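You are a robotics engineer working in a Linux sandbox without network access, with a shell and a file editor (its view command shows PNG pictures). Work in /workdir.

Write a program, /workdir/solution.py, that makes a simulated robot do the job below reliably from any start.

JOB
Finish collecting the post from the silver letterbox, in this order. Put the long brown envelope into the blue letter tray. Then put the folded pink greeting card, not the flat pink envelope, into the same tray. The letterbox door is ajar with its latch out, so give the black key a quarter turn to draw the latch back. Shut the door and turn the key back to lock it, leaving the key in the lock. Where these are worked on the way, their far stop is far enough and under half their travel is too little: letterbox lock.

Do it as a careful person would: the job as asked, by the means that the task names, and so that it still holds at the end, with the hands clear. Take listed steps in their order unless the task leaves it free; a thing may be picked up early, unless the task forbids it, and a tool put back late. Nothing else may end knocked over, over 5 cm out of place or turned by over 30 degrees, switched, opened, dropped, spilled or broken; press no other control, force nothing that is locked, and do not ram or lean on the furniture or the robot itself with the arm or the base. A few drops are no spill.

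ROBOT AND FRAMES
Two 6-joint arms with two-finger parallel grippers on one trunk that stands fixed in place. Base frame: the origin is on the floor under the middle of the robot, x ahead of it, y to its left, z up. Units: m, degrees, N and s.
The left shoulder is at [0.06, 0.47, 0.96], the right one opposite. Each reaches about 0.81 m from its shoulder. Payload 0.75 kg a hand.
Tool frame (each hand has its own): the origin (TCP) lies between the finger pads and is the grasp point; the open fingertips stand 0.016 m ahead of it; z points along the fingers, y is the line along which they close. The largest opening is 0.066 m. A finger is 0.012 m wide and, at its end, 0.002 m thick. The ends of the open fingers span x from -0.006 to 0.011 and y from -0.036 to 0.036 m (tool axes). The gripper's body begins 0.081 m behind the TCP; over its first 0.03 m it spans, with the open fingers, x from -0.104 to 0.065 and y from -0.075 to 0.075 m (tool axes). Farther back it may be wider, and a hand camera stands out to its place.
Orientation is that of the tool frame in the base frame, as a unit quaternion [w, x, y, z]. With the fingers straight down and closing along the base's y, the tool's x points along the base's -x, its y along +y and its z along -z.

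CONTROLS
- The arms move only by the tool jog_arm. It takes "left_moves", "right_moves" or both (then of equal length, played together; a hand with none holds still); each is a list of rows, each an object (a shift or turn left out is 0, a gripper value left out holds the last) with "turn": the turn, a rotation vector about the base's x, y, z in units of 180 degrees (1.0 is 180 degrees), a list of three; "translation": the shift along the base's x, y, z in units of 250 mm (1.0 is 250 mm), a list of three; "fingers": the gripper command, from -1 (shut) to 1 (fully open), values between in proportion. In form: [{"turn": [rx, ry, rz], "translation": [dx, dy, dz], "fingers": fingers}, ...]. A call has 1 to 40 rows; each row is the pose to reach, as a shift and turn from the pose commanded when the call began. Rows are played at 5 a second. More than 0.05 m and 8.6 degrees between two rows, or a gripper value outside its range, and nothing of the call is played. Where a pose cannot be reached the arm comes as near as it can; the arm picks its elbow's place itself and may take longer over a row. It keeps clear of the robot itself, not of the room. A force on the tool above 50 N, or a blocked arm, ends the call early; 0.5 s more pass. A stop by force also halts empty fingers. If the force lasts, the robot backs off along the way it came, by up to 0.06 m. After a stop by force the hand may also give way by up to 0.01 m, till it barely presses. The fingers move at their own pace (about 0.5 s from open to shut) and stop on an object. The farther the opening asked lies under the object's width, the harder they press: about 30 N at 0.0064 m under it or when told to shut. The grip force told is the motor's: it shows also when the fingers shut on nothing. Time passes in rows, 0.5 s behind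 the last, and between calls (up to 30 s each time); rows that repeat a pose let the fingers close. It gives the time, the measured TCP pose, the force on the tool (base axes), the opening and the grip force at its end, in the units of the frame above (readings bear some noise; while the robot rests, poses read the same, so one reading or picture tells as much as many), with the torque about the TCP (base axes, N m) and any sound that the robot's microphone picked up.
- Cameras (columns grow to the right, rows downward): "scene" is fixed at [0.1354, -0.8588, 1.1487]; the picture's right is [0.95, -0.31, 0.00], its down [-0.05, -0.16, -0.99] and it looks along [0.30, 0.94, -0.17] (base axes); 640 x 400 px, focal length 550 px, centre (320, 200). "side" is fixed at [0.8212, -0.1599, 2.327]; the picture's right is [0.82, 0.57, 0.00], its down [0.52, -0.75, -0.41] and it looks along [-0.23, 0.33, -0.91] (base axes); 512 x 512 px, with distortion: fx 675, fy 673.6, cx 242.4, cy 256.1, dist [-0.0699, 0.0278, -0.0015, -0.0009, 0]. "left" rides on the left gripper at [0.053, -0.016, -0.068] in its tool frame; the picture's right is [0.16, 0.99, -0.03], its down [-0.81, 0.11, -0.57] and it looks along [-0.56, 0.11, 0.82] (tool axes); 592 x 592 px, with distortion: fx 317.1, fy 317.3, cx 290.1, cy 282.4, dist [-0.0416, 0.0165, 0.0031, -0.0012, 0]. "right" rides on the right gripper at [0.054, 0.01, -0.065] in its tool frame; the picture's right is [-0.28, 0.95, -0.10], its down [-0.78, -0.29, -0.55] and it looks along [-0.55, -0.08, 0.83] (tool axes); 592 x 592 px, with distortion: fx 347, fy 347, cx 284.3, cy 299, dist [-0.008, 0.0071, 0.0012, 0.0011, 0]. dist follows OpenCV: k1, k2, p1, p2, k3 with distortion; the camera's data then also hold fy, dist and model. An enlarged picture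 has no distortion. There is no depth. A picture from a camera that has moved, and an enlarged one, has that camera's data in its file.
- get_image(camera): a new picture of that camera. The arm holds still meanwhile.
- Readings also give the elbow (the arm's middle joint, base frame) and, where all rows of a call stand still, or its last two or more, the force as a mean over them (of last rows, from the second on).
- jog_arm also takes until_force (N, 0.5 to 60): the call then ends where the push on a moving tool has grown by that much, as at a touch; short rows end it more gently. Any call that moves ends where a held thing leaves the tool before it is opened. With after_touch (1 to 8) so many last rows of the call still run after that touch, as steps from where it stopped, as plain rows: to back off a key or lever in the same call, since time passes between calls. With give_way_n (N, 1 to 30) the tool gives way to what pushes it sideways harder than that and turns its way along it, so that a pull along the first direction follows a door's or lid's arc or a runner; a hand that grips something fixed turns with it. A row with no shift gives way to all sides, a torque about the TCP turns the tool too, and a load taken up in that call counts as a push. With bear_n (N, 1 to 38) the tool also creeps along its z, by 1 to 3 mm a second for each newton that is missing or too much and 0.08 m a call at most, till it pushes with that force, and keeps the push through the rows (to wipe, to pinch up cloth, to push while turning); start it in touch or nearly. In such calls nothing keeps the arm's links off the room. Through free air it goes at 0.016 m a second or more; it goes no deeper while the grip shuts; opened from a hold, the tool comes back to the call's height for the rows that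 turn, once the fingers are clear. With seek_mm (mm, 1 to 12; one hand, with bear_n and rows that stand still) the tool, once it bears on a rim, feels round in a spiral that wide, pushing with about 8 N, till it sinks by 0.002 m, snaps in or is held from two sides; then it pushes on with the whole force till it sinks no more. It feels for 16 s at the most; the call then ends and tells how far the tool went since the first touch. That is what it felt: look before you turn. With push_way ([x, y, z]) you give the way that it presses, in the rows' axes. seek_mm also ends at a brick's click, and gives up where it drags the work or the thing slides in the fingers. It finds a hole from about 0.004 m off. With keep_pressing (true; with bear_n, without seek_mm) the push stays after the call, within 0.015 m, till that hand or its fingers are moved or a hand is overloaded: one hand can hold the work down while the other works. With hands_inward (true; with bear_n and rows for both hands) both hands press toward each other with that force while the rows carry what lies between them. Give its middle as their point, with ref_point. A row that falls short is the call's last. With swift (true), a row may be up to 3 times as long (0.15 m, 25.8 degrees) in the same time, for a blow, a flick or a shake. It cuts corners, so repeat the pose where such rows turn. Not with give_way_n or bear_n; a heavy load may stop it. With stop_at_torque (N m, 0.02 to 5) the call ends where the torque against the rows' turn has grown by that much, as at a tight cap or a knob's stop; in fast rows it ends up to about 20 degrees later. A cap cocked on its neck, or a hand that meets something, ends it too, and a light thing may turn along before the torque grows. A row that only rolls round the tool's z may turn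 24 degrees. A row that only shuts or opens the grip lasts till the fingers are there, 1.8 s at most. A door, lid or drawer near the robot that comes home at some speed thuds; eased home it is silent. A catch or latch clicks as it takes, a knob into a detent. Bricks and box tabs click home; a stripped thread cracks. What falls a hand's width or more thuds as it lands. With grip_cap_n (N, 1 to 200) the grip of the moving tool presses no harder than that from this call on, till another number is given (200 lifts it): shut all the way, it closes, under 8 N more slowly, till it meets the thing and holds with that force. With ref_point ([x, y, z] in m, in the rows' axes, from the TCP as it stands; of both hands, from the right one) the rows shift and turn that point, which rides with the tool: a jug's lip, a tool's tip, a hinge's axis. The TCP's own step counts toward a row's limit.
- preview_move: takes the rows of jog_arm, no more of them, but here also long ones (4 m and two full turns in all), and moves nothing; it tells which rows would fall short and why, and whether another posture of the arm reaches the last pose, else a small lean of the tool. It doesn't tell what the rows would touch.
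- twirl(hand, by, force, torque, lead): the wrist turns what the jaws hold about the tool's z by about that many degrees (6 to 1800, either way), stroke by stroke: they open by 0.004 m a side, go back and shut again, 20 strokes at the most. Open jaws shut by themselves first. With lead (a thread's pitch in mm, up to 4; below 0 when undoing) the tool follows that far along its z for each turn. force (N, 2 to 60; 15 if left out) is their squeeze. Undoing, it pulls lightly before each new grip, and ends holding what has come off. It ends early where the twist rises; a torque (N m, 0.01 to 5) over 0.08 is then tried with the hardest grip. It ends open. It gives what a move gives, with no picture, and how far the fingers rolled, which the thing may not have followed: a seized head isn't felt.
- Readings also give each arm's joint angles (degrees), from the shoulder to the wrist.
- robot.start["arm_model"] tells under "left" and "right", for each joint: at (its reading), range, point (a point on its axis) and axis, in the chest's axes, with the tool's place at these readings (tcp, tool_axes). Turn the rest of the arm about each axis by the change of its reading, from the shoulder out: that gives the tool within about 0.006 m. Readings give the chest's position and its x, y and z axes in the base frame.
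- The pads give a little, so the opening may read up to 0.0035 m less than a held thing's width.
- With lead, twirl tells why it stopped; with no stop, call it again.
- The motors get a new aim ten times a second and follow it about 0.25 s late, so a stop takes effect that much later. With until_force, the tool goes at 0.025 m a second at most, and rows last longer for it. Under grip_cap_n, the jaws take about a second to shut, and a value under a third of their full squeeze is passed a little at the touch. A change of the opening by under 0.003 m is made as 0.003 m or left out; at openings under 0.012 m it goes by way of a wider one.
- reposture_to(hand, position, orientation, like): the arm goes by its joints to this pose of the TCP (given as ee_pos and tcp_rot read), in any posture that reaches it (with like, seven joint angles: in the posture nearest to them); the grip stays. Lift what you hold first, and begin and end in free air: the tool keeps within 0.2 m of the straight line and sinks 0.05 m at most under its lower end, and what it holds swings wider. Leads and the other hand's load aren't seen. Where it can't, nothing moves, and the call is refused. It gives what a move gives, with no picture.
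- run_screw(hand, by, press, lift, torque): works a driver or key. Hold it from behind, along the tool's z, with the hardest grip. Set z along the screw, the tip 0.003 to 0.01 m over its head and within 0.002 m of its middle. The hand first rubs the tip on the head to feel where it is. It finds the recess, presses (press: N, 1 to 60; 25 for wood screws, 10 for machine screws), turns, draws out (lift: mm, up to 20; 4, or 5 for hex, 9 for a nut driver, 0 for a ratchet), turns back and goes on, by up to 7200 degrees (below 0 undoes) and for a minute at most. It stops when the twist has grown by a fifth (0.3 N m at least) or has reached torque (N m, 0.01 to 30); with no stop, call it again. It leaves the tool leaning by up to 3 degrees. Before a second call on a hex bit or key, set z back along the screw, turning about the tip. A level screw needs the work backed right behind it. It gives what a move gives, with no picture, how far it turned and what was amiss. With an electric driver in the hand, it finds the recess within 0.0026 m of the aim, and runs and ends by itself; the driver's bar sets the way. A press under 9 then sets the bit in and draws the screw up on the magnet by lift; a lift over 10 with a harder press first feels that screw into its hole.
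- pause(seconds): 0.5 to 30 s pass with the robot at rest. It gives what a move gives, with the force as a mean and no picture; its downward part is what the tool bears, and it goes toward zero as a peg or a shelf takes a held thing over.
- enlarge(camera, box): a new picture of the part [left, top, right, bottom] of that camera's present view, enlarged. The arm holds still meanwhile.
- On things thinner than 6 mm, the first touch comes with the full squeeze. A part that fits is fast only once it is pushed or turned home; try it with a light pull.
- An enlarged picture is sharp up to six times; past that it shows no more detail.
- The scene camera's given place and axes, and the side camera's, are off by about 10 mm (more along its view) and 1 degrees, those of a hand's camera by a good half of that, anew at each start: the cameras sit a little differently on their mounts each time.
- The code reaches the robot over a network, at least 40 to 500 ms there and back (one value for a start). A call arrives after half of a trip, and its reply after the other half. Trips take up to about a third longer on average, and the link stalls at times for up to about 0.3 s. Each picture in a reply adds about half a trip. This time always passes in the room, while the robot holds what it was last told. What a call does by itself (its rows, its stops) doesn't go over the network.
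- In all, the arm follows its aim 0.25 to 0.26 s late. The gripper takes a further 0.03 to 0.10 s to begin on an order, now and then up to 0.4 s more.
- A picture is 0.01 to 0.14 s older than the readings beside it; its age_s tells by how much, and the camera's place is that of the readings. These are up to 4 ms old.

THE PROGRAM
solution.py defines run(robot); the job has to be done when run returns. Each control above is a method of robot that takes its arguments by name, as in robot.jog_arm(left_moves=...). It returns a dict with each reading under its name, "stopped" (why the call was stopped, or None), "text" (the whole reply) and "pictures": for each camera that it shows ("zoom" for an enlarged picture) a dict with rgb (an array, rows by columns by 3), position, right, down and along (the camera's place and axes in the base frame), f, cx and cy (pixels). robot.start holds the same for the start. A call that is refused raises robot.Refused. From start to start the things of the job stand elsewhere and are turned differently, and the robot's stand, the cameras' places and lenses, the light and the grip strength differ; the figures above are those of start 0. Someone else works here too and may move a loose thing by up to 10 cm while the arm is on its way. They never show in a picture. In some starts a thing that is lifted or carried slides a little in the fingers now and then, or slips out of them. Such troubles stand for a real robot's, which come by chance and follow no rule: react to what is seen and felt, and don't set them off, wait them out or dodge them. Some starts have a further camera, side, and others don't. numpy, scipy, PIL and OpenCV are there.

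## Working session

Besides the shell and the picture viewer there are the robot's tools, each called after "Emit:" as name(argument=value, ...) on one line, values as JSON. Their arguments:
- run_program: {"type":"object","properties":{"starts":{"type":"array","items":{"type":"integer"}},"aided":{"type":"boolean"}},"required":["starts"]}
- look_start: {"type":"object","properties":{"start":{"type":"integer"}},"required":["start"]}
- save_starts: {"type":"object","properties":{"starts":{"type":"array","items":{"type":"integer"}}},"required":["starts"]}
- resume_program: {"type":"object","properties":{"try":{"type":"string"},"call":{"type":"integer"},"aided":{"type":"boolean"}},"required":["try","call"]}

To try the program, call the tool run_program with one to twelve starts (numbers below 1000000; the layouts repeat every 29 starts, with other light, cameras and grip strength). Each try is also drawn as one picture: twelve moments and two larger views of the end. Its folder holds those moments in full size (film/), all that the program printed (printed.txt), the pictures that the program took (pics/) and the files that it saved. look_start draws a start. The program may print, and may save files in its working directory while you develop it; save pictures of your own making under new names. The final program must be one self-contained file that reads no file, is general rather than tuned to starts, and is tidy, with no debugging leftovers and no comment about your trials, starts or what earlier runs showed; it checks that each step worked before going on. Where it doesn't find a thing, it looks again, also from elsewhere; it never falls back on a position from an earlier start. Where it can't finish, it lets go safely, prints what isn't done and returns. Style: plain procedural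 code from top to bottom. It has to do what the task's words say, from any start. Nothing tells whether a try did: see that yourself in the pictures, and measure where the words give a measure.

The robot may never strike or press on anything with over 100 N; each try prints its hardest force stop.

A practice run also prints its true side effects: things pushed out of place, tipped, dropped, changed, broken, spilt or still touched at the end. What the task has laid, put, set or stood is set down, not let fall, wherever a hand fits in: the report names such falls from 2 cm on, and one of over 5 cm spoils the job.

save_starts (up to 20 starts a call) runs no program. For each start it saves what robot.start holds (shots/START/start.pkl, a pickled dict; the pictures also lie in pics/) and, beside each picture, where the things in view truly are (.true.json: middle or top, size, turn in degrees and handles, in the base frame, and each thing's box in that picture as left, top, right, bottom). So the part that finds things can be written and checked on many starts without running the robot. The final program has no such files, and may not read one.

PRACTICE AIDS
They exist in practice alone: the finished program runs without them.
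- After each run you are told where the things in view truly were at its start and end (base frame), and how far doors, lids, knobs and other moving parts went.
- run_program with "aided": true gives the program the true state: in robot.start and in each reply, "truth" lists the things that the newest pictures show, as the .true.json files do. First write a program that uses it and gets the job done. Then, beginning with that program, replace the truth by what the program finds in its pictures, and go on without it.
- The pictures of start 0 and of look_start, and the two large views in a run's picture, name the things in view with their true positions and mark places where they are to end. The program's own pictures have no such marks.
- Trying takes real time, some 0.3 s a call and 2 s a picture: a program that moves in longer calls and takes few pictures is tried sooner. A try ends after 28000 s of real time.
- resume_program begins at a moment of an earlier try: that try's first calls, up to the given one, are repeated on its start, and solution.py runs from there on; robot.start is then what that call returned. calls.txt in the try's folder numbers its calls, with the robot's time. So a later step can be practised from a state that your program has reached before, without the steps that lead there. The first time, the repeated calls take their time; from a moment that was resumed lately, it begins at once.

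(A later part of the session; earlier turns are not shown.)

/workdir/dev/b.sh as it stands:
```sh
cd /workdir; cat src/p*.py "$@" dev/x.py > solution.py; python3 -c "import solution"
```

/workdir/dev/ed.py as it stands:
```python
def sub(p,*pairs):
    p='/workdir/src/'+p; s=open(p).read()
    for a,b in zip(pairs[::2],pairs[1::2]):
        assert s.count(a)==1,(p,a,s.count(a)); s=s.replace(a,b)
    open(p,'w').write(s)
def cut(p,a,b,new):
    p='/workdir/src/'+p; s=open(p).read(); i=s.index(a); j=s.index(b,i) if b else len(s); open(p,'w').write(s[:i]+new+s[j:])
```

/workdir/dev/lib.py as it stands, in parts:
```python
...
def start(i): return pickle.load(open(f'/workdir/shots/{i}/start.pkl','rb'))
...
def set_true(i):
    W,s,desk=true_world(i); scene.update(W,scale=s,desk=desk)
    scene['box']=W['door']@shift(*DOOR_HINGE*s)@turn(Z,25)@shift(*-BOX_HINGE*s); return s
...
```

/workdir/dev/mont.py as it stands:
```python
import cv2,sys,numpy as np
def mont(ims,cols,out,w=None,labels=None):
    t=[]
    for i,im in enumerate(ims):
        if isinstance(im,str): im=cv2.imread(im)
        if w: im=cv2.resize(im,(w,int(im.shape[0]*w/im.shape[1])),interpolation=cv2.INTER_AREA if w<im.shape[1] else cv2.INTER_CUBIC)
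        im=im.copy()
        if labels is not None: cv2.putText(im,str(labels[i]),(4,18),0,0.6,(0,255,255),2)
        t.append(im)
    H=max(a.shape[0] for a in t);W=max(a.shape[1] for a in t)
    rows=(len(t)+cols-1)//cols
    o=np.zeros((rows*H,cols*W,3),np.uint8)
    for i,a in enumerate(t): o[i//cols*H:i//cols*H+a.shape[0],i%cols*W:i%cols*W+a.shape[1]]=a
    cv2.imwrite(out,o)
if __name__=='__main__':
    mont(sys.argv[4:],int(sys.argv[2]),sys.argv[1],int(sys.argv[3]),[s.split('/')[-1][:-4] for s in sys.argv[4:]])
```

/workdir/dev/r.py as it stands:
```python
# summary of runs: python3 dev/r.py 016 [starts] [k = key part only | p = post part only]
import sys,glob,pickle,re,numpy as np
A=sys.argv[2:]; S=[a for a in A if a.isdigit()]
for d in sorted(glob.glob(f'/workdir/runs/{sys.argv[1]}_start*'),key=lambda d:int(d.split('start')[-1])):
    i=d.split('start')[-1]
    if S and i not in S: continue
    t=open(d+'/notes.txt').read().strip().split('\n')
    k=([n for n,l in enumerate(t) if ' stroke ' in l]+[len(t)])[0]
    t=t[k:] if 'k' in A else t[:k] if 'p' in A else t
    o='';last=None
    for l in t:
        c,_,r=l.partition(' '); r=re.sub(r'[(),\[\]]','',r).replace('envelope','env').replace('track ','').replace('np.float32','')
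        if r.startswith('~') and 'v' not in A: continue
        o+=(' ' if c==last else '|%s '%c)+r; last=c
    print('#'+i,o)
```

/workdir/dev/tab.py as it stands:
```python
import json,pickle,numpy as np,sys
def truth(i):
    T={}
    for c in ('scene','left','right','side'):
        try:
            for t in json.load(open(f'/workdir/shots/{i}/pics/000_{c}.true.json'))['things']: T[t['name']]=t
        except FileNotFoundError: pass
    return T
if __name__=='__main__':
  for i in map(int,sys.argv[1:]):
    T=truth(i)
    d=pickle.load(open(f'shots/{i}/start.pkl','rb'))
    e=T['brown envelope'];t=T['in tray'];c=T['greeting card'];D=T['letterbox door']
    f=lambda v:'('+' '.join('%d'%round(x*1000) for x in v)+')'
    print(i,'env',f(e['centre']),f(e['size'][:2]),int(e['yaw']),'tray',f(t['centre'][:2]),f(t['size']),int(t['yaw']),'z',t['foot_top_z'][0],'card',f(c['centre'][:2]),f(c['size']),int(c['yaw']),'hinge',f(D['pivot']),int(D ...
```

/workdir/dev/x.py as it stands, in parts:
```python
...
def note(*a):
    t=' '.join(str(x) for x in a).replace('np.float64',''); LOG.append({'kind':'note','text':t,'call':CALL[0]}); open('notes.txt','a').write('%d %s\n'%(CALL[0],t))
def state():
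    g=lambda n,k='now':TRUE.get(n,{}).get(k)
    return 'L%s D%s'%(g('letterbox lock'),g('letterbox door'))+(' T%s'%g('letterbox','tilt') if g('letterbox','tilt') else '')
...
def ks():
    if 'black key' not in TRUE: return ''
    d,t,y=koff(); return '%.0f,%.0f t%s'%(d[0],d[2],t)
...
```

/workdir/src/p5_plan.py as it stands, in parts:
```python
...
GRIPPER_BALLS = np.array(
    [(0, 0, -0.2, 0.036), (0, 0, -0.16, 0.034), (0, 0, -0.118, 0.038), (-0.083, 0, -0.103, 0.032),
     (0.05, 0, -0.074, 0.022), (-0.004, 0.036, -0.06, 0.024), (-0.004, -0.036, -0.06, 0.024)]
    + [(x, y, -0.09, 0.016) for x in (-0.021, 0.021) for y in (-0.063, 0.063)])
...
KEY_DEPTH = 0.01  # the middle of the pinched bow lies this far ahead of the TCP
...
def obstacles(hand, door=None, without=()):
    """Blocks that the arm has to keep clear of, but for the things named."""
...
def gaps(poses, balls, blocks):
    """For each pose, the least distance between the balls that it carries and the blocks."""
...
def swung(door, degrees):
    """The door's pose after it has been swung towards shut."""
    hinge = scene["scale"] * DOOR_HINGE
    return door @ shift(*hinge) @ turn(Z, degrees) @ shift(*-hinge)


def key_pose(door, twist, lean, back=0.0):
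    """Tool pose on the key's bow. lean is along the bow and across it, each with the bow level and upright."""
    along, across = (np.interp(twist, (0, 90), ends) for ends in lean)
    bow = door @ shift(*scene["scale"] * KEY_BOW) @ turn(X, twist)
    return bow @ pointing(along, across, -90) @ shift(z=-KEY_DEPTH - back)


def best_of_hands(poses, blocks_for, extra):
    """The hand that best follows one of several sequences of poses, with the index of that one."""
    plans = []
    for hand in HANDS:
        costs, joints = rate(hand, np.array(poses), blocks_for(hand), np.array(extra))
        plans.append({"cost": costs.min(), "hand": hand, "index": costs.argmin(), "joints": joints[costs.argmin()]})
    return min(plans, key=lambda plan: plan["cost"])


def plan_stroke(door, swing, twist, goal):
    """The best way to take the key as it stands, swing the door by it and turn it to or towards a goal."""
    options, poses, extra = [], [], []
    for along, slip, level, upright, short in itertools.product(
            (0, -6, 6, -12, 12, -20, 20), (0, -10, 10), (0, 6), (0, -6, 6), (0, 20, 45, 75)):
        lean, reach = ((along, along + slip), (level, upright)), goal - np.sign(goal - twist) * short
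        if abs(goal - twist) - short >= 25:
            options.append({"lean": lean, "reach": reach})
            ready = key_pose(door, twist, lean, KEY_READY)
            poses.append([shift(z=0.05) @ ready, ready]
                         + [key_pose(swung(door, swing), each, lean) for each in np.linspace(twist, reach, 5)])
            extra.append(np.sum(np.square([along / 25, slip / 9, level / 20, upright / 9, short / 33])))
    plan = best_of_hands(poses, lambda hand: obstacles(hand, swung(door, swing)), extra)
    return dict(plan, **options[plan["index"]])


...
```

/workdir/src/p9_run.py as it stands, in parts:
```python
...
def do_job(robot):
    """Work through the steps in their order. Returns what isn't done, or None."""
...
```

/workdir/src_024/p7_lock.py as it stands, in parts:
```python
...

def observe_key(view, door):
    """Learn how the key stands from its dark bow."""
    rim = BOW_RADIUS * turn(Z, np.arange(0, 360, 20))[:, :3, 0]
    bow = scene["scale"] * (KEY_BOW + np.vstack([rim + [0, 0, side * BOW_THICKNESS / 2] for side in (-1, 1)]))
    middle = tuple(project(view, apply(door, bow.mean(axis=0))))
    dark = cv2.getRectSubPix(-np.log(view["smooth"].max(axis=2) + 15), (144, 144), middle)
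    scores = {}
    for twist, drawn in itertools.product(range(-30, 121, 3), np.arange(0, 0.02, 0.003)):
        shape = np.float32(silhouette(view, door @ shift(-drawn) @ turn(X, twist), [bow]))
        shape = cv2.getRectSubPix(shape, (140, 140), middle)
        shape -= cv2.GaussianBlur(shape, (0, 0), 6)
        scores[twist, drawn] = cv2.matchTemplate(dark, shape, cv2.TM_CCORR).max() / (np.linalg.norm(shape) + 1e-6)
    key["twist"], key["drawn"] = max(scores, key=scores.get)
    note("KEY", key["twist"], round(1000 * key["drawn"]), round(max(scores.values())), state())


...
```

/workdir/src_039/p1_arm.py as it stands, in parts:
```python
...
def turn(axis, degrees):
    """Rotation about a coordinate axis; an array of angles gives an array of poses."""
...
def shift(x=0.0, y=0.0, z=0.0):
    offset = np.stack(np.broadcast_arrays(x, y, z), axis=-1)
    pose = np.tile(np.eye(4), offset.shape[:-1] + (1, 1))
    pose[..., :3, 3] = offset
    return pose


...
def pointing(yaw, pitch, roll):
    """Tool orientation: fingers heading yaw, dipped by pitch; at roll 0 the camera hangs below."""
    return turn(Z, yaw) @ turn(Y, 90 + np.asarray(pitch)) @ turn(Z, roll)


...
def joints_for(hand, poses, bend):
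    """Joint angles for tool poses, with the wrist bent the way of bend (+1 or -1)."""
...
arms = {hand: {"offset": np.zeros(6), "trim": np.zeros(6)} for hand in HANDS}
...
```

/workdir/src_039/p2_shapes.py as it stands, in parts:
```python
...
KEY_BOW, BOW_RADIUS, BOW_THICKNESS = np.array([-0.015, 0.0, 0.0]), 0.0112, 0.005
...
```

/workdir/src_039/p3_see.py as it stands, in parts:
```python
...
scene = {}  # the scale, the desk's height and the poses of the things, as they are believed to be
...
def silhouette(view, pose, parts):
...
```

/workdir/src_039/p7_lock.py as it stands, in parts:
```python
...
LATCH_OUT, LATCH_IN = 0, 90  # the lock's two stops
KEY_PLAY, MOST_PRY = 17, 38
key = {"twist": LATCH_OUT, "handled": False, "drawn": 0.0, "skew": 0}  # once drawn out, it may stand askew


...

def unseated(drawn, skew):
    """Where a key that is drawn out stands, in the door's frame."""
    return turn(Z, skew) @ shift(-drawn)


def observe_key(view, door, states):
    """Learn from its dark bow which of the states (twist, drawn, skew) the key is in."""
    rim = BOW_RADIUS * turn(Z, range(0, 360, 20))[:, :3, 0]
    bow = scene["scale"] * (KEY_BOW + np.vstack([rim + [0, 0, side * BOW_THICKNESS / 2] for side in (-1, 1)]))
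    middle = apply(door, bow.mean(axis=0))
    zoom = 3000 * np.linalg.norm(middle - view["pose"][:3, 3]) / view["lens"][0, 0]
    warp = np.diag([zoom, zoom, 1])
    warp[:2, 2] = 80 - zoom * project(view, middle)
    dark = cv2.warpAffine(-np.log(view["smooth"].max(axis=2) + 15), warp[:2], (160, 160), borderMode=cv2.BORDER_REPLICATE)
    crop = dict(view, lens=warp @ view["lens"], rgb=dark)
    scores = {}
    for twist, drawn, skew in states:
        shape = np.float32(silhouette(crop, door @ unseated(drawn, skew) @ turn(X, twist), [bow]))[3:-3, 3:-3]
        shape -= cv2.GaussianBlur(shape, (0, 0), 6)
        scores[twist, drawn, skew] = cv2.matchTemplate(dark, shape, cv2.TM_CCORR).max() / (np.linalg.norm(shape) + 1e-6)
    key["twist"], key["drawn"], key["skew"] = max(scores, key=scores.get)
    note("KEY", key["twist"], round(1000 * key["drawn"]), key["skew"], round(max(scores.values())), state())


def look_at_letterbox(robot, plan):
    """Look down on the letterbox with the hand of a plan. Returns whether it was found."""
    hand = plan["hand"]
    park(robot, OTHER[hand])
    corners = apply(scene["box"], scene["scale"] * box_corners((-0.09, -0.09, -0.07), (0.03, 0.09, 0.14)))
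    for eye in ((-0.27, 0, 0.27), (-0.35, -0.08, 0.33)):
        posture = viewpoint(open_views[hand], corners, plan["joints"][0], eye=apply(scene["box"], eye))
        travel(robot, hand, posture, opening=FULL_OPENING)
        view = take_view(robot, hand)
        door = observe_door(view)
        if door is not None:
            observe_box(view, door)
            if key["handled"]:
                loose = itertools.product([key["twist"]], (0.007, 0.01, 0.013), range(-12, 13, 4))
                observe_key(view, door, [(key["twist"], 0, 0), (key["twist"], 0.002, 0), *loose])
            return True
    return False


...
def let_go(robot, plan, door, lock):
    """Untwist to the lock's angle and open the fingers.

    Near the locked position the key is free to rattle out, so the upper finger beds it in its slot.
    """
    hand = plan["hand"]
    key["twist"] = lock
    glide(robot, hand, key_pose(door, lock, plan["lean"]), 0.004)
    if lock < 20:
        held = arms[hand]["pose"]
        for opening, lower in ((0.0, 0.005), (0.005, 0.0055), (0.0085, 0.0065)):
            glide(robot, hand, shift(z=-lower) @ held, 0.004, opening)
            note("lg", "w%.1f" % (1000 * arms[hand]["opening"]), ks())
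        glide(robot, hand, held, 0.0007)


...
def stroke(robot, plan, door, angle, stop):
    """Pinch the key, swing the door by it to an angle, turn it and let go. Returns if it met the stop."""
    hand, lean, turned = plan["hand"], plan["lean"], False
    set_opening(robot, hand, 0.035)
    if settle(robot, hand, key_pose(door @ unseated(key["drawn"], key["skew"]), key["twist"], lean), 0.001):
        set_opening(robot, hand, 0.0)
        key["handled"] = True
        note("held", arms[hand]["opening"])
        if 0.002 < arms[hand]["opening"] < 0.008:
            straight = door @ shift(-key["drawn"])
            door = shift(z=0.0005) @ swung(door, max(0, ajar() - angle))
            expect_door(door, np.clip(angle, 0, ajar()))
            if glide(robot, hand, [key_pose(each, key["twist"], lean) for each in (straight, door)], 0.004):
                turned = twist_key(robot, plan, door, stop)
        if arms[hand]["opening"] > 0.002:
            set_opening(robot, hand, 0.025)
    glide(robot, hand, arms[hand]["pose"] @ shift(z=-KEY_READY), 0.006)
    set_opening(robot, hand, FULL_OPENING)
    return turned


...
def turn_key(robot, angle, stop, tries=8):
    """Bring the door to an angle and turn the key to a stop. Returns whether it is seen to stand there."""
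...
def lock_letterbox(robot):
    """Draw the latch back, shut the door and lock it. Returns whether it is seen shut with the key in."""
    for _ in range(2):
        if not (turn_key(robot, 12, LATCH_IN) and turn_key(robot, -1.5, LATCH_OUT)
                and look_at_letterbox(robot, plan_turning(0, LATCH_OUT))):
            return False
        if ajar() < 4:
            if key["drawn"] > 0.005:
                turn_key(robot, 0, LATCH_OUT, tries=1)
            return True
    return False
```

```bash
cd /workdir && python3 - <<'E'
import sys; sys.path.insert(0,'dev')
from ed import *
cut('p5_plan.py','def key_pose','def best_of_hands','''def key_pose(door, twist, lean, back=0.0):
    """Tool pose on the key's bow. lean, within the bow's plane, is given for the bow level and upright."""
    bow = door @ shift(*scene["scale"] * KEY_BOW) @ turn(X, twist)
    return bow @ pointing(np.interp(twist, (0, 90), lean), 0, -90) @ shift(z=-KEY_DEPTH - back)


''')
sub('p5_plan.py','''    for along, slip, level, upright, short in itertools.product(
            (0, -6, 6, -12, 12, -20, 20), (0, -10, 10), (0, 6), (0, -6, 6), (0, 20, 45, 75)):
        lean, reach = ((along, along + slip), (level, upright)), goal - np.sign(goal - twist) * short
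''','''    for level, pivot, short in itertools.product((0, -6, 6, -12, 12, -20, 20, -28, 28), (0, -10, 10), (0, 20, 45, 75)):
        lean, reach = (level, level + pivot), goal - np.sign(goal - twist) * short
''','[along / 25, slip / 9, level / 20, upright / 9, short / 33]','[level / 20, pivot / 7, short / 33]')
E
cat > dev/a24.py <<'E'
from lib import *
from multiprocessing import Pool
def one(i):
    scene.clear(); s=set_true(i); scene.pop('card'); scene.pop('envelope'); d=scene['door']; o=[]
    for a,sw,t,g in ((0,13,0,145),(15,0,0,145),(13,13.5,90,-55),(25,1.5,90,-55),(25,1.5,20,-55)):
        p=plan_stroke(swung(d,a),sw,t,g); o.append('%5.1f %s %4d %-8s|'%(min(p['cost'],999),p['hand'][0],p['reach'],' '.join(map(str,np.ravel(p['lean'])))))
    return '%2d '%i+' '.join(o)
if __name__=='__main__':
    print('\n'.join(Pool(2).map(one,list(map(int,sys.argv[1:])) or range(29))))
E
OMP_NUM_THREADS=1 python3 dev/a24.py | sed 's/  */ /g'
```

```text
 0 0.0 l 145 0 0 | 0.1 l 145 0 0 | 0.7 l -55 0 0 | 0.8 l -55 0 0 | 0.7 l -55 0 0 |
 1 0.1 r 145 0 0 | 0.0 r 145 0 0 | 0.1 r -55 0 0 | 0.1 r -55 0 0 | 0.0 r -55 0 0 |
 2 103.2 l 145 12 12 | 3.9 l 145 12 2 | 2.3 l -55 -12 -12 | 0.5 l -55 0 0 | 0.1 l -55 6 6 |
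 3 112.7 l 100 12 12 | 2.3 l 145 0 0 | 4.2 l -55 -6 -6 | 0.5 l -55 0 0 | 0.2 l -55 6 6 |
 4 0.5 l 145 0 0 | 0.7 l 145 0 0 | 109.2 r -55 0 -10 | 1.1 r -55 0 0 | 0.8 r -55 6 6 |
 5 3.8 l 100 -20 -20 | 6.8 l 70 -20 -20 | 3.1 r -55 6 -4 | 1.2 r -55 0 0 | 0.9 r -55 6 6 |
 6 1.1 r 145 6 6 | 0.4 r 145 0 0 | 0.6 r -55 0 0 | 1.0 r -55 -6 -6 | 0.5 r -35 -6 -6 |
 7 1.3 l 125 -6 -6 | 2.8 l 100 -12 -12 | 115.0 l 20 -28 -38 | 115.0 l 20 -28 -38 | 115.5 l -10 -28 -28 |
 8 3.2 l 100 -12 -12 | 1.0 r 145 0 0 | 1.2 r -55 0 0 | 0.8 r -55 0 0 | 0.5 r -55 6 6 |
 9 3.2 l 100 -12 -12 | 5.0 l 100 -28 -28 | 3.0 r -55 6 -4 | 1.0 r -55 0 0 | 0.7 r -55 6 6 |
10 6.8 l 145 20 10 | 0.4 l 145 6 6 | 0.9 l -55 0 0 | 0.5 l -35 0 0 | 0.2 l -55 6 6 |
11 10.9 l 70 28 18 | 0.9 l 145 6 6 | 1.6 l -35 -12 -12 | 0.3 l -55 0 0 | 0.1 l -55 6 6 |
12 3.1 l 100 -12 -12 | 3.7 l 100 -20 -20 | 3.4 r -35 0 -10 | 1.3 r -35 0 0 | 0.9 r -55 6 6 |
13 0.7 l 145 0 0 | 0.8 r 145 0 0 | 0.8 r -55 0 0 | 0.4 r -55 0 0 | 0.3 r -55 6 6 |
14 0.3 l 145 0 0 | 0.4 l 145 0 0 | 3.2 l -10 -12 -12 | 3.2 l -10 -12 -12 | 2.1 r -55 20 20 |
15 114.9 r 145 12 2 | 0.8 r 145 0 0 | 1.1 r -55 0 0 | 0.7 r -55 0 0 | 0.4 r -55 6 6 |
16 11.2 l 70 28 18 | 0.7 l 145 6 6 | 1.7 l -35 -12 -12 | 0.4 l -55 0 0 | 0.1 l -55 6 6 |
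17 0.0 l 145 0 0 | 0.0 l 145 0 0 | 0.0 l -55 0 0 | 0.0 l -55 0 0 | 0.0 l -55 0 0 |
18 0.0 l 145 0 0 | 0.0 l 145 0 0 | 0.8 l -55 0 0 | 0.1 r -55 0 0 | 0.1 r -55 6 6 |
19 1.0 l 145 0 0 | 2.8 l 100 -12 -12 | 3.0 r -55 6 -4 | 1.1 r -55 0 0 | 0.8 r -55 6 6 |
20 6.8 l 145 20 10 | 0.4 l 145 6 6 | 0.8 l -55 -6 -6 | 0.3 l -55 0 0 | 0.1 l -55 6 6 |
21 3.4 r 145 12 2 | 0.6 r 145 0 0 | 0.9 r -35 0 0 | 0.6 r -35 0 0 | 0.4 r -55 6 6 |
22 0.0 r 145 0 0 | 0.0 r 145 0 0 | 0.0 r -55 0 0 | 0.0 r -55 0 0 | 0.0 r -55 0 0 |
23 0.0 l 145 0 0 | 0.0 l 145 0 0 | 0.0 l -55 0 0 | 0.0 l -55 0 0 | 0.0 l -55 0 0 |
24 0.7 r 145 6 6 | 0.2 r 145 0 0 | 0.5 r -35 0 0 | 0.4 r -35 0 0 | 0.2 r -55 6 6 |
25 0.3 r 145 0 0 | 0.1 r 145 0 0 | 0.4 r -35 0 0 | 0.4 r -35 0 0 | 0.3 r -55 6 6 |
26 0.2 r 145 0 0 | 0.0 r 145 0 0 | 0.4 r -35 0 0 | 0.4 r -55 6 6 | 0.1 r -55 6 6 |
27 11.7 l 70 28 18 | 1.2 l 145 6 6 | 2.2 l -55 -12 -12 | 0.4 l -55 0 0 | 0.1 l -55 6 6 |
28 1.8 r 125 12 12 | 1.0 r 125 0 0 | 0.1 r -55 0 0 | 0.0 r -55 0 0 | 0.0 r -55 0 0 |
```

```bash
cd /workdir && python3 - <<'E'
import sys; sys.path.insert(0,'dev')
from lib import *
print([j['range'] for j in (lambda m: m['joints'] if 'joints' in m else m)(start(0)['arm_model']['left'])] if 1 else '')
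np.set_printoptions(precision=0)
s=set_true(7); d=swung(scene['door'],25); tw=[90,70,45,20,0,-20,-35,-55]; print(tw)
for h,ls in (('left',(0,-12,-20,-28,-36,-45)),('right',(0,12,20,28,36))):
    for l in ls:
        P=np.array([key_pose(d,t,(l,l)) for t in tw]); print(h,l,joints_for(h,P,1)[:,1],joints_for(h,P,1)[:,4],'%.0f'%(1000*gaps(P,GRIPPER_BALLS,obstacles(h,d,('card','envelope'))).min()))
E
```

```text
Traceback (most recent call last):
  File "<stdin>", line 3, in <module>
TypeError: string indices must be integers, not 'str'
```

```bash
cd /workdir && python3 - <<'E'
import sys,re; sys.path.insert(0,'dev')
from lib import *
print(re.findall(r"'range': (\[[^]]*\])",str(start(0)['arm_model']['left'])))
np.set_printoptions(precision=0)
s=set_true(7); d=swung(scene['door'],25); tw=[90,70,45,20,0,-20,-35,-55]; print(tw)
for h,ls in (('left',(0,-12,-20,-28,-36,-45)),('right',(0,12,20,28,36))):
    for l in ls:
        P=np.array([key_pose(d,t,(l,l)) for t in tw]); print(h,l,joints_for(h,P,1)[:,1],joints_for(h,P,1)[:,4],'%.0f'%(1000*gaps(P,GRIPPER_BALLS,obstacles(h,d,('card','envelope'))).min()))
E
```

```text
['[[-175.0, 175.0]']
[90, 70, 45, 20, 0, -20, -35, -55]
left 0 [81. 81. 81. 81. 81. 81. 81. 81.] [68. 68. 68. 68. 68. 68. 68. 68.] 32
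left -12 [74. 71. 69. 70. 72. 75. 78. 82.] [62. 58. 57. 59. 62. 65. 68. 71.] 14
left -20 [71. 66. 64. 66. 69. 74. 78. 85.] [58. 51. 48. 52. 58. 65. 69. 73.] 4
left -28 [68. 62. 59. 62. 67. 73. 79. 88.] [55. 44. 39. 47. 56. 66. 71. 76.] -3
left -36 [67. 59. 56. 59. 65. 73. 80. 91.] [55. 38. 29. 41. 55. 67. 74. 78.] -9
left -45 [68. 57. 53. 57. 64. 74. 82. 97.] [58. 33. 18. 36. 55. 69. 76. 79.] -26
right 0 [76. 76. 76. 76. 76. 76. 76. 76.] [61. 61. 61. 61. 61. 61. 61. 61.] 32
right 12 [85. 81. 77. 73. 70. 68. 67. 67.] [69. 68. 64. 60. 56. 52. 50. 49.] 42
right 20 [94. 86. 79. 72. 68. 64. 63. 62.] [71. 71. 68. 61. 54. 47. 43. 40.] 24
right 28 [99. 93. 81. 72. 66. 61. 59. 58.] [76. 74. 71. 63. 53. 42. 35. 30.] -3
right 36 [101. 102.  85.  73.  66.  60.  57.  56.] [82. 73. 74. 65. 52. 38. 27. 20.] -27
```

```bash
cd /workdir && python3 - <<'E'
import sys,re; sys.path.insert(0,'dev')
from lib import *
print(start(0)['arm_model']['left']['range'])
from ed import *
cut('p5_plan.py','def key_pose','def best_of_hands','''def key_pose(door, twist, lean, back=0.0):
    """Tool pose on the key's bow. lean is along the bow and across it, each with the bow level and upright."""
    along, across = (np.interp(twist, (0, 90), ends) for ends in lean)
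    bow = door @ shift(*scene["scale"] * KEY_BOW) @ turn(X, twist)
    return bow @ pointing(along, across, -90) @ shift(z=-KEY_DEPTH - back)


''')
cut('p5_plan.py','    for level, pivot, short in','        if abs(goal - twist) - short','''    for along, pivot, across, short in itertools.product(
            (0, -6, 6, -12, 12, -20, 20), (0, -10, 10), ((0, 0), (3, 0), (3, 3), (3, -3), (6, 6)), (0, 20, 45, 60, 75)):
        lean, reach = ((along, along + pivot), across), goal - np.sign(goal - twist) * short
''')
sub('p5_plan.py','[level / 20, pivot / 7, short / 33]','[along / 20, pivot / 7, across[0] / 3, across[1] / 4, short / 33]')
E
OMP_NUM_THREADS=1 python3 dev/a24.py 2 3 4 5 7 8 9 12 14 15 19 | sed 's/  */ /g'
```

```text
[[-175.0, 175.0], [-104.0, 70.0], [0.0, 0.0], [2.0, 178.0], [-175.0, 175.0], [-105.0, 126.0], [-175.0, 175.0]]
 2 103.2 l 145 12 12 0 0| 3.9 l 145 12 2 0 0| 2.3 l -55 -12 -12 0 0| 0.5 l -55 0 0 0 0 | 0.1 l -55 6 6 0 0 |
 3 108.7 l 100 12 12 3 -3| 2.3 l 145 0 0 0 0 | 3.4 l -55 0 0 3 3 | 0.5 l -55 0 0 0 0 | 0.2 l -55 6 6 0 0 |
 4 0.5 l 145 0 0 0 0 | 0.7 l 145 0 0 0 0 | 4.3 r -35 0 -10 3 0| 1.1 r -55 0 0 0 0 | 0.8 r -55 6 6 0 0 |
 5 3.8 l 100 -20 -20 0 0| 5.0 l 85 -20 -20 0 0| 2.9 r -35 0 0 3 3 | 1.2 r -55 0 0 0 0 | 0.9 r -55 6 6 0 0 |
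 7 1.3 l 125 -6 -6 0 0| 2.8 l 125 -6 -6 3 -3| 9.0 l 5 -20 -30 3 -3| 9.0 l 5 -20 -30 3 -3| 7.5 r -55 12 12 6 6|
 8 3.2 l 100 -12 -12 0 0| 1.0 r 145 0 0 0 0 | 1.2 r -55 0 0 0 0 | 0.8 r -55 0 0 0 0 | 0.5 r -55 6 6 0 0 |
 9 3.2 l 100 -12 -12 0 0| 4.7 r 145 6 -4 3 3| 2.7 r -55 0 0 3 3 | 1.0 r -55 0 0 0 0 | 0.7 r -55 6 6 0 0 |
12 3.1 l 100 -12 -12 0 0| 3.7 l 100 -20 -20 0 0| 3.4 r -35 0 -10 0 0| 1.3 r -35 0 0 0 0 | 0.9 r -55 6 6 0 0 |
14 0.3 l 145 0 0 0 0 | 0.4 l 145 0 0 0 0 | 3.2 l -10 -12 -12 0 0| 3.2 l -10 -12 -12 0 0| 2.0 r -55 6 6 3 0 |
15 7.2 r 100 12 2 3 3| 0.8 r 145 0 0 0 0 | 1.1 r -55 0 0 0 0 | 0.7 r -55 0 0 0 0 | 0.4 r -55 6 6 0 0 |
19 1.0 l 145 0 0 0 0 | 2.8 l 100 -12 -12 0 0| 2.6 r -55 0 0 3 3 | 1.1 r -55 0 0 0 0 | 0.8 r -55 6 6 0 0 |
```

```bash
cd /workdir && python3 - <<'E'
import sys; sys.path.insert(0,'dev')
from ed import *
sub('p7_lock.py','''key = {"twist": LATCH_OUT, "handled": False, "drawn": 0.0, "skew": 0}  # once drawn out, it may stand askew
''','''key = {"twist": LATCH_OUT}
P = {"dz": 0.0005}
''','''def unseated(drawn, skew):
    """Where a key that is drawn out stands, in the door's frame."""
    return turn(Z, skew) @ shift(-drawn)


def observe_key(view, door, states):
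    """Learn from its dark bow which of the states (twist, drawn, skew) the key is in."""''','''def observe_key(view, door):
    """Learn the key's twist from its dark bow. Returns whether the bow shows in front of the lock."""''',
'''    for twist, drawn, skew in states:
        shape = np.float32(silhouette(crop, door @ unseated(drawn, skew) @ turn(X, twist), [bow]))[3:-3, 3:-3]''',
'''    for twist in range(-30, 121, 3):
        shape = np.float32(silhouette(crop, door @ turn(X, twist), [bow]))[3:-3, 3:-3]''',
'scores[twist, drawn, skew] =','scores[twist] =',
'''    key["twist"], key["drawn"], key["skew"] = max(scores, key=scores.get)
    note("KEY", key["twist"], round(1000 * key["drawn"]), key["skew"], round(max(scores.values())), state())
''','''    key["twist"] = max(scores, key=scores.get)
    note("KEY", key["twist"], round(max(scores.values())), state())
    return scores[key["twist"]] > 8
''','''            if key["handled"]:
                loose = itertools.product([key["twist"]], (0.007, 0.01, 0.013), range(-12, 13, 4))
                observe_key(view, door, [(key["twist"], 0, 0), (key["twist"], 0.002, 0), *loose])
''','','''    if door is not None:
        observe_key(view, door, [(twist, key["drawn"], key["skew"]) for twist in range(-30, 121, 3)])
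    return door
''','''    return door if door is not None and observe_key(view, door) else None
''','key_pose(door @ unseated(key["drawn"], key["skew"]), key["twist"], lean), 0.001','key_pose(door, key["twist"], lean), 0.001',
'''        key["handled"] = True
''','','''            straight = door @ shift(-key["drawn"])
''','','shift(z=0.0005) @ swung','shift(z=P["dz"]) @ swung',
'[key_pose(each, key["twist"], lean) for each in (straight, door)]','key_pose(door, key["twist"], lean)',
'''            if key["drawn"] > 0.005:
                turn_key(robot, 0, LATCH_OUT, tries=1)
''','','''            note("lg", "w%.1f" % (1000 * arms[hand]["opening"]), ks())
''','')
E
cat > dev/e19.py <<'E'
_kp=key_pose
def key_pose(door,twist,lean,back=0.0): return _kp(door,twist,lean,back)@shift(-P.get('x',0),0,P.get('deep',0))
def run(robot):
    note('EXP job',do_job(robot),ks())
    rng=np.random.default_rng(int(scene['desk']*1e6))
    D=list(itertools.product((0,0.003),(0.0005,-0.003),(-0.001,0.001)))
    for n in list(rng.permutation(8))+list(rng.permutation(8))[:4]:
        P['deep'],P['dz'],P['x']=D[n]
        note('PAR',*[round(1000*v,1) for v in D[n]])
        if not turn_key(robot,0,LATCH_IN,3): break
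        turn_key(robot,-1.5,LATCH_OUT,1)
E
sh dev/b.sh dev/e19.py
```

```text
(no output)
```

Emit:
run_program(starts=[17,119,294,295], aided=true)

```text
start 17: the program ran to its end; ended at 592 s after 253 calls; force stops 0; side effects: key tipped; key was pushed out of place; letterbox was pushed out of place; key was dropped, not set down; picture: runs/042_start17/film.png
truly, at the start (base frame, m): brown envelope middle [0.65, 0.167, 1.058], turned -85.0 degrees; in tray middle [0.621, 0.439, 0.784], turned -103.0 degrees; greeting card middle [0.349, -0.098, 0.828], turned -117.0 degrees; letterbox lock middle [0.541, 0.066, 0.9], turned to 0.0 degrees (shut 0.0, open 90.0); letterbox door middle [0.558, 0.135, 0.895], turned to 25.0 degrees (shut 0.0, open 112.0); black key middle [0.528, 0.079, 0.9], turned -20.0 degrees
truly, at the end (base frame, m): brown envelope middle [0.632, 0.47, 0.755], turned -12.0 degrees; in tray middle [0.621, 0.439, 0.784], turned -103.0 degrees; greeting card middle [0.604, 0.409, 0.785], turned 26.0 degrees; letterbox lock middle [0.649, 0.057, 0.9], turned to 2.0 degrees (shut 0.0, open 90.0); letterbox door middle [0.647, 0.128, 0.895], turned to -0.0 degrees (shut 0.0, open 112.0); letterbox middle [0.693, 0.124, 0.904], turned -94.0 degrees; black key middle [0.513, 0.112, 0.753], turned 121.0 degrees; kitchen roll middle [0.715, -0.14, 0.869], turned 179.0 degrees; rubber stamp middle [0.852, -0.144, 0.791], turned -91.0 degrees; ink pad middle [0.61, -0.352, 0.758], turned -82.0 degrees
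truly, parts that move: letterbox lock turns from 0 (shut) to 90 (open) degrees: 0 at the start, 0 to 90 on the way, 2 at the end; letterbox door turns from 0 (shut) to 112 (open) degrees: 25 at the start, -0 to 25 on the way, -0 at the end

start 119: the program ran to its end; ended at 243 s after 92 calls; force stops 0; side effects: letterbox was pushed out of place; picture: runs/042_start119/film.png
truly, at the start (base frame, m): brown envelope middle [0.361, 0.642, 1.054], turned -41.0 degrees; in tray middle [0.08, 0.86, 0.785], turned 129.0 degrees; greeting card middle [0.459, 0.184, 0.828], turned -38.0 degrees; letterbox lock middle [0.353, 0.496, 0.899], turned to 0.0 degrees (shut 0.0, open 90.0); letterbox door middle [0.318, 0.556, 0.894], turned to 25.0 degrees (shut 0.0, open 112.0); black key middle [0.335, 0.496, 0.899], turned 24.0 degrees; letterbox middle [0.378, 0.614, 0.902], turned -41.0 degrees
truly, at the end (base frame, m): brown envelope middle [0.105, 0.872, 0.756], turned 23.0 degrees; in tray middle [0.08, 0.86, 0.785], turned 129.0 degrees; greeting card middle [0.123, 0.908, 0.785], turned -42.0 degrees; letterbox lock middle [0.433, 0.374, 0.895], turned to 32.3 degrees (shut 0.0, open 90.0); letterbox door middle [0.375, 0.411, 0.894], turned to 42.9 degrees (shut 0.0, open 112.0); black key middle [0.417, 0.365, 0.899], turned 53.0 degrees; letterbox middle [0.391, 0.519, 0.902], turned 4.0 degrees
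truly, parts that move: letterbox lock turns from 0 (shut) to 90 (open) degrees: 0 at the start, 0 to 32.3 on the way, 32.3 at the end; letterbox door turns from 0 (shut) to 112 (open) degrees: 25 at the start, 6.2 to 42.9 on the way, 42.9 at the end; letter scale tare button slides from 0 (shut) to 2 (open) mm: -0 at the start, -0 to -0 on the way, -0 at the end; top drawer slides from 0 (shut) to 393 (open) mm: 0 at the start, 0 to 0 on the way, 0 at the end

start 294: the program ran to its end; ended at 856 s after 419 calls; force stops 0; side effects: none; picture: runs/042_start294/film.png
truly, at the start (base frame, m): brown envelope middle [0.651, 0.073, 0.984], turned -88.0 degrees; in tray middle [0.555, 0.415, 0.731], turned 137.0 degrees; greeting card middle [0.47, -0.213, 0.772], turned 74.0 degrees; letterbox lock middle [0.544, -0.013, 0.838], turned to 0.0 degrees (shut 0.0, open 90.0); letterbox door middle [0.563, 0.05, 0.833], turned to 25.0 degrees (shut 0.0, open 112.0); black key middle [0.533, 0.001, 0.838], turned -23.0 degrees
truly, at the end (base frame, m): brown envelope middle [0.574, 0.431, 0.704], turned 46.0 degrees; in tray middle [0.555, 0.415, 0.731], turned 137.0 degrees; greeting card middle [0.603, 0.461, 0.732], turned -84.0 degrees; letterbox lock middle [0.634, -0.042, 0.832], turned to 54.2 degrees (shut 0.0, open 90.0); letterbox door middle [0.611, 0.015, 0.833], turned to 1.5 degrees (shut 0.0, open 112.0); black key middle [0.618, -0.042, 0.838], turned 16.0 degrees; letterbox middle [0.655, 0.029, 0.842], turned -73.0 degrees; kitchen roll middle [0.777, 0.062, 0.804], turned 159.0 degrees; rubber stamp middle [0.827, -0.113, 0.737], turned -132.0 degrees; ink pad middle [0.647, -0.314, 0.707], turned -71.0 degrees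; pen pot middle [0.694, 0.234, 0.745], turned -59.0 degrees
truly, parts that move: letterbox lock turns from 0 (shut) to 90 (open) degrees: 0 at the start, 0 to 90 on the way, 54.2 at the end; letterbox door turns from 0 (shut) to 112 (open) degrees: 25 at the start, -0 to 25 on the way, 1.5 at the end

start 295: the program ran to its end; ended at 652 s after 320 calls; force stops 0; side effects: letterbox was pushed out of place; picture: runs/042_start295/film.png
truly, at the start (base frame, m): brown envelope middle [0.66, 0.052, 0.965], turned -87.0 degrees; in tray middle [0.394, 0.347, 0.715], turned -154.0 degrees; greeting card middle [0.488, -0.205, 0.755], turned 130.0 degrees; letterbox lock middle [0.556, -0.035, 0.821], turned to 0.0 degrees (shut 0.0, open 90.0); letterbox door middle [0.574, 0.027, 0.816], turned to 25.0 degrees (shut 0.0, open 112.0); black key middle [0.545, -0.022, 0.821], turned -22.0 degrees
truly, at the end (base frame, m): brown envelope middle [0.397, 0.338, 0.688], turned -86.0 degrees; in tray middle [0.394, 0.347, 0.715], turned -154.0 degrees; greeting card middle [0.402, 0.28, 0.716], turned 5.0 degrees; letterbox lock middle [0.67, -0.037, 0.814], turned to 70.7 degrees (shut 0.0, open 90.0); letterbox door middle [0.613, -0.02, 0.816], turned to 0.3 degrees (shut 0.0, open 112.0); black key middle [0.662, -0.05, 0.821], turned 66.0 degrees; letterbox middle [0.63, 0.02, 0.824], turned -23.0 degrees; rubber stamp middle [0.818, -0.169, 0.721], turned -101.0 degrees; desk calendar middle [0.821, 0.041, 0.75], turned 68.0 degrees; ink pad middle [0.686, -0.366, 0.691], turned -109.0 degrees; kitchen roll middle [0.748, 0.273, 0.788], turned 149.0 degrees
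truly, parts that move: letterbox lock turns from 0 (shut) to 90 (open) degrees: 0 at the start, 0 to 84.1 on the way, 70.7 at the end; letterbox door turns from 0 (shut) to 112 (open) degrees: 25 at the start, 0 to 25 on the way, 0.3 at the end; cabinet door turns from 0 (shut) to 115 (open) degrees: 0 at the start, 0 to 0 on the way, 0 at the end
```

```bash
cd /workdir; python3 dev/a36.py 042 | sed 's/^042 //; s/x0 [-0-9]* //'; for s in 17 119 294 295; do grep -E "PAR|EXP" runs/042_start$s/notes.txt | cut -c1-40| tr '\n' ' '; echo; done; python3 dev/r.py 042 119 k
```

```text
119 73 l 0/0/0/0 L0>32 yaw-1 5:-0 8:+1 8:+1 9:-4 SLIP
17 55 l 0/0/0/0 L-0>32 yaw+0 5:-1 10:+3 10:+4 10:+3 10:+3 0:-6 SLIP
17 75 l 0/0/0/0 L32>90 yaw-9 6:+3 10:+7 10:+9 10:+11 10:+13 11:+16 11:+17 11:+18 12:+18 13:+18 
17 100 l 0/0/0/0 L90>58 yaw+6 6:-4 10:-5 10:-3 10:-2 10:+2 SLIP
17 121 l 0/0/0/0 L58>47 yaw-1 6:-1 10:+2 13:+1 SLIP
17 146 l 0/0/0/0 L47>47 yaw+1 7:-0 SLIP
17 161 l 0/0/0/0 L47>2 yaw-3 6:-1 11:-0 10:+1 10:+2 10:+5 10:+8 11:+11 10:+15 SLIP
17 203 l 0/0/0/0 L2>2 yaw+0  
17 229 l 0/0/0/0 L2>2 yaw+1 3:-1 3:-1 8:+1 14:+7 14:+7 14:+8 
294 81 l 0/0/0/0 L0>10 yaw+5 5:+0 10:+5 10:+7 11:+10 11:+11 12:+11 12:+11 13:+12 12:+12 11:+14 8:+13 SLIP
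294 107 l 0/0/0/0 L10>90 yaw-2 6:+1 10:+6 10:+7 10:+8 10:+7 10:+7 10:+7 10:+8 10:+8 10:+8 10:+8 11:+8 
294 139 r 0/0/0/0 L90>46 yaw-1 5:+0 9:+2 10:+3 10:+3 10:+2 10:+2 12:+6 13:+10 
294 165 r 0/0/0/0 L46>36 yaw+3 5:+1 10:+3 10:+7 10:+11 9:+13 SLIP
294 187 r 6/6/0/0 L36>-0 yaw+2 5:-1 9:-0 9:-0 10:+1 10:+2 10:+2 11:+1 
294 216 r 0/0/0/0 L1>11 yaw+2 6:+1 10:+5 11:+6 11:+8 12:+8 13:+9 
294 241 r 0/0/0/0 L12>25 yaw+1 6:+2 10:+4 11:+7 12:+8 12:+8 13:+9 
294 261 r 0/0/0/0 L25>90 yaw+2 6:+2 9:+4 9:+4 10:+4 10:+3 10:+3 10:+3 10:+2 12:+1 
294 285 r 0/0/0/0 L90>85 yaw-5 5:+0 10:-0 11:-3 12:-4 11:-6 10:-9 SLIP
294 306 r -6/-6/0/0 L86>88 yaw+3 5:+0 6:+1 6:+1 7:+1 8:+1 9:+1 
294 326 r 0/0/0/0 L88>-0 yaw+2 5:-0 9:+0 10:+1 10:+1 10:-1 10:-0 10:+1 10:-0 10:+0 9:-0 10:+2 10:+3 11:+4 12:+7 
294 360 r 0/0/0/0 L0>10 yaw+2 6:+1 10:+4 11:+7 11:+8 12:+9 12:+10 13:+10 13:+11 
294 383 r 0/0/0/0 L11>16 yaw+2 6:+1 10:+5 11:+8 12:+8 13:+9 13:+10 
294 403 r 0/0/0/0 L16>54 yaw-1 6:+1 10:+3 10:+5 10:+5 10:+5 11:+8 12:+8 12:+9 13:+10 13:+10 
295 82 l -12/-12/0/0 L-0>59 yaw-2 5:+3 7:+3 7:+1 6:-2 8:-6 
295 103 l -12/-12/0/0 L59>66 yaw-0 5:-2 7:-3 
295 123 r -6/-6/3/3 L68>84 yaw+7 5:-2 7:-4 7:-5 7:-8 7:-12 6:-15 SLIP
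295 144 r 0/0/0/0 L84>31 yaw+3 5:+4 7:+8 7:+10 8:+12 SLIP
295 164 r 6/6/0/0 L29>-0 yaw-1 5:-1 7:-2 7:-4 7:-5 7:-5 8:-6 
295 192 r 0/0/0/0 L0>39 yaw-0 5:+1 7:-0 7:-6 SLIP
295 217 r 0/0/0/0 L40>56 yaw-2 5:-4 7:-10 SLIP
295 237 r 0/0/0/0 L56>84 yaw+9 6:-4 7:-11 7:-14 7:-17 7:-21 6:-25 SLIP
295 259 r -12/-12/0/0 L84>46 yaw-2 5:+4 7:+7 8:+10 11:+11 12:+11 
295 278 r -12/-12/0/0 L46>60 yaw+3 5:-3 7:-7 8:-12 
295 295 r -12/-12/0/0 L61>66 yaw+1 6:-3 7:-6 
295 312 r -20/-20/0/0 L68>70 yaw+2 6:-4 6:-5 
213 EXP job the letterbox isn't seen to  213 PAR 0 0.5 -1.0 
87 EXP job the letterbox isn't seen to b 87 PAR 0 0.5 -1.0 
206 EXP job None -2,0 t2 206 PAR 0 -3.0 1.0 297 PAR 3.0 0.5 1.0 350 PAR 0 0.5 1.0 
182 EXP job None -2,0 t2 182 PAR 0 -3.0 1.0 270 PAR 0 0.5 -1.0 
#119 |55 stroke left 12 2 3 3 85 111.2 ajar 25.0|58 door 0.95 -3 0 -9 -1 1 0 chi4 BOX 25.5 5.3 L0.0 D25.0 stroke left 20 10 3 3 85 109.7 ajar 25.5 push left 1.3 34|62 stroke left 0 0 0 0 145 1.7 ajar 10.0|65 door 0.95 0 1 -4 0 0 -2 chi1 BOX 11.0 5.7 L0.0 D10.9 stroke left 0 0 0 0 145 2.5 ajar 11.0|67 ASTRAY -49.  20. 159. -88. -90. -90.  -49.   27.  158.  -88.  -91. -100. "w 3: the arm would meet the robot's body; short by 0.008 m and 0.0 degrees" REFUSED reposture_to it found no way there; nothing moved|68 door 0.9 -1 1 -4 0 -1 -1 chi2 KEY -6 16 L0.0 D10.9|73 held 0.0046|75 t18 w4.8 L0.0 D10.4|76 t42 w7.7 L6.5 D9.1|77 t63 w7.8 L27.6 D6.4|78 t83 w9.4 L32.1 D6.2 T1|79 STOP stopped in row 6 left hand: the held thing left the tool; the commanded pose is now the measured one ASTRAY -35.  29. 158. -72. -93.  -0. -34.  29. 158. -73. -94.  -5. |83 door 0.39 -10 -17 11 13 -13 -27 door 0.39 -10 -17 11 13 -13 -27 door 0.87 -30 -28 -1 0 1 2 chi0 KEY 36 17 L32.2 D20.1 stroke left 0 0 0 0 145 1.2 ajar 10.1|85 door 0.18 -46 -15 44 -4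 13 -23 door 0.0 31 3 0 0 0 12 door 0.18 -51 -15 50 -4 13 -24 door 0.23 -66 -44 -16 12 -2 -14|87 door 0.24 36 19 -27 -7 6 27 door 0.37 -9 -79 99 -14 -21 -8 door 0.0 -34 -3 41 -1 -1 -11 door 0.25 43 116 -13 -17 17 -23 EXP job the letterbox isn't seen to be shut and locked with its key in -20 t33 PAR 0 0.5 -1.0 stroke left 0 0 0 0 145 1.1 ajar 10.1|89 door 0.25 -22 -16 18 5 11 -12 door 0.0 312 -133 -99 7 5 -1 door 0.19 -55 -12 50 -1 19 -27 door 0.22 -71 -44 -13 13 -1 -16|91 door 0.24 35 18 -23 -5 -1 26 door 0.38 -4 -78 94 -14 -19 -8 door 0.24 38 19 -25 -4 -4 27 door 0.21 -99 17 51 9 -9 -33
```

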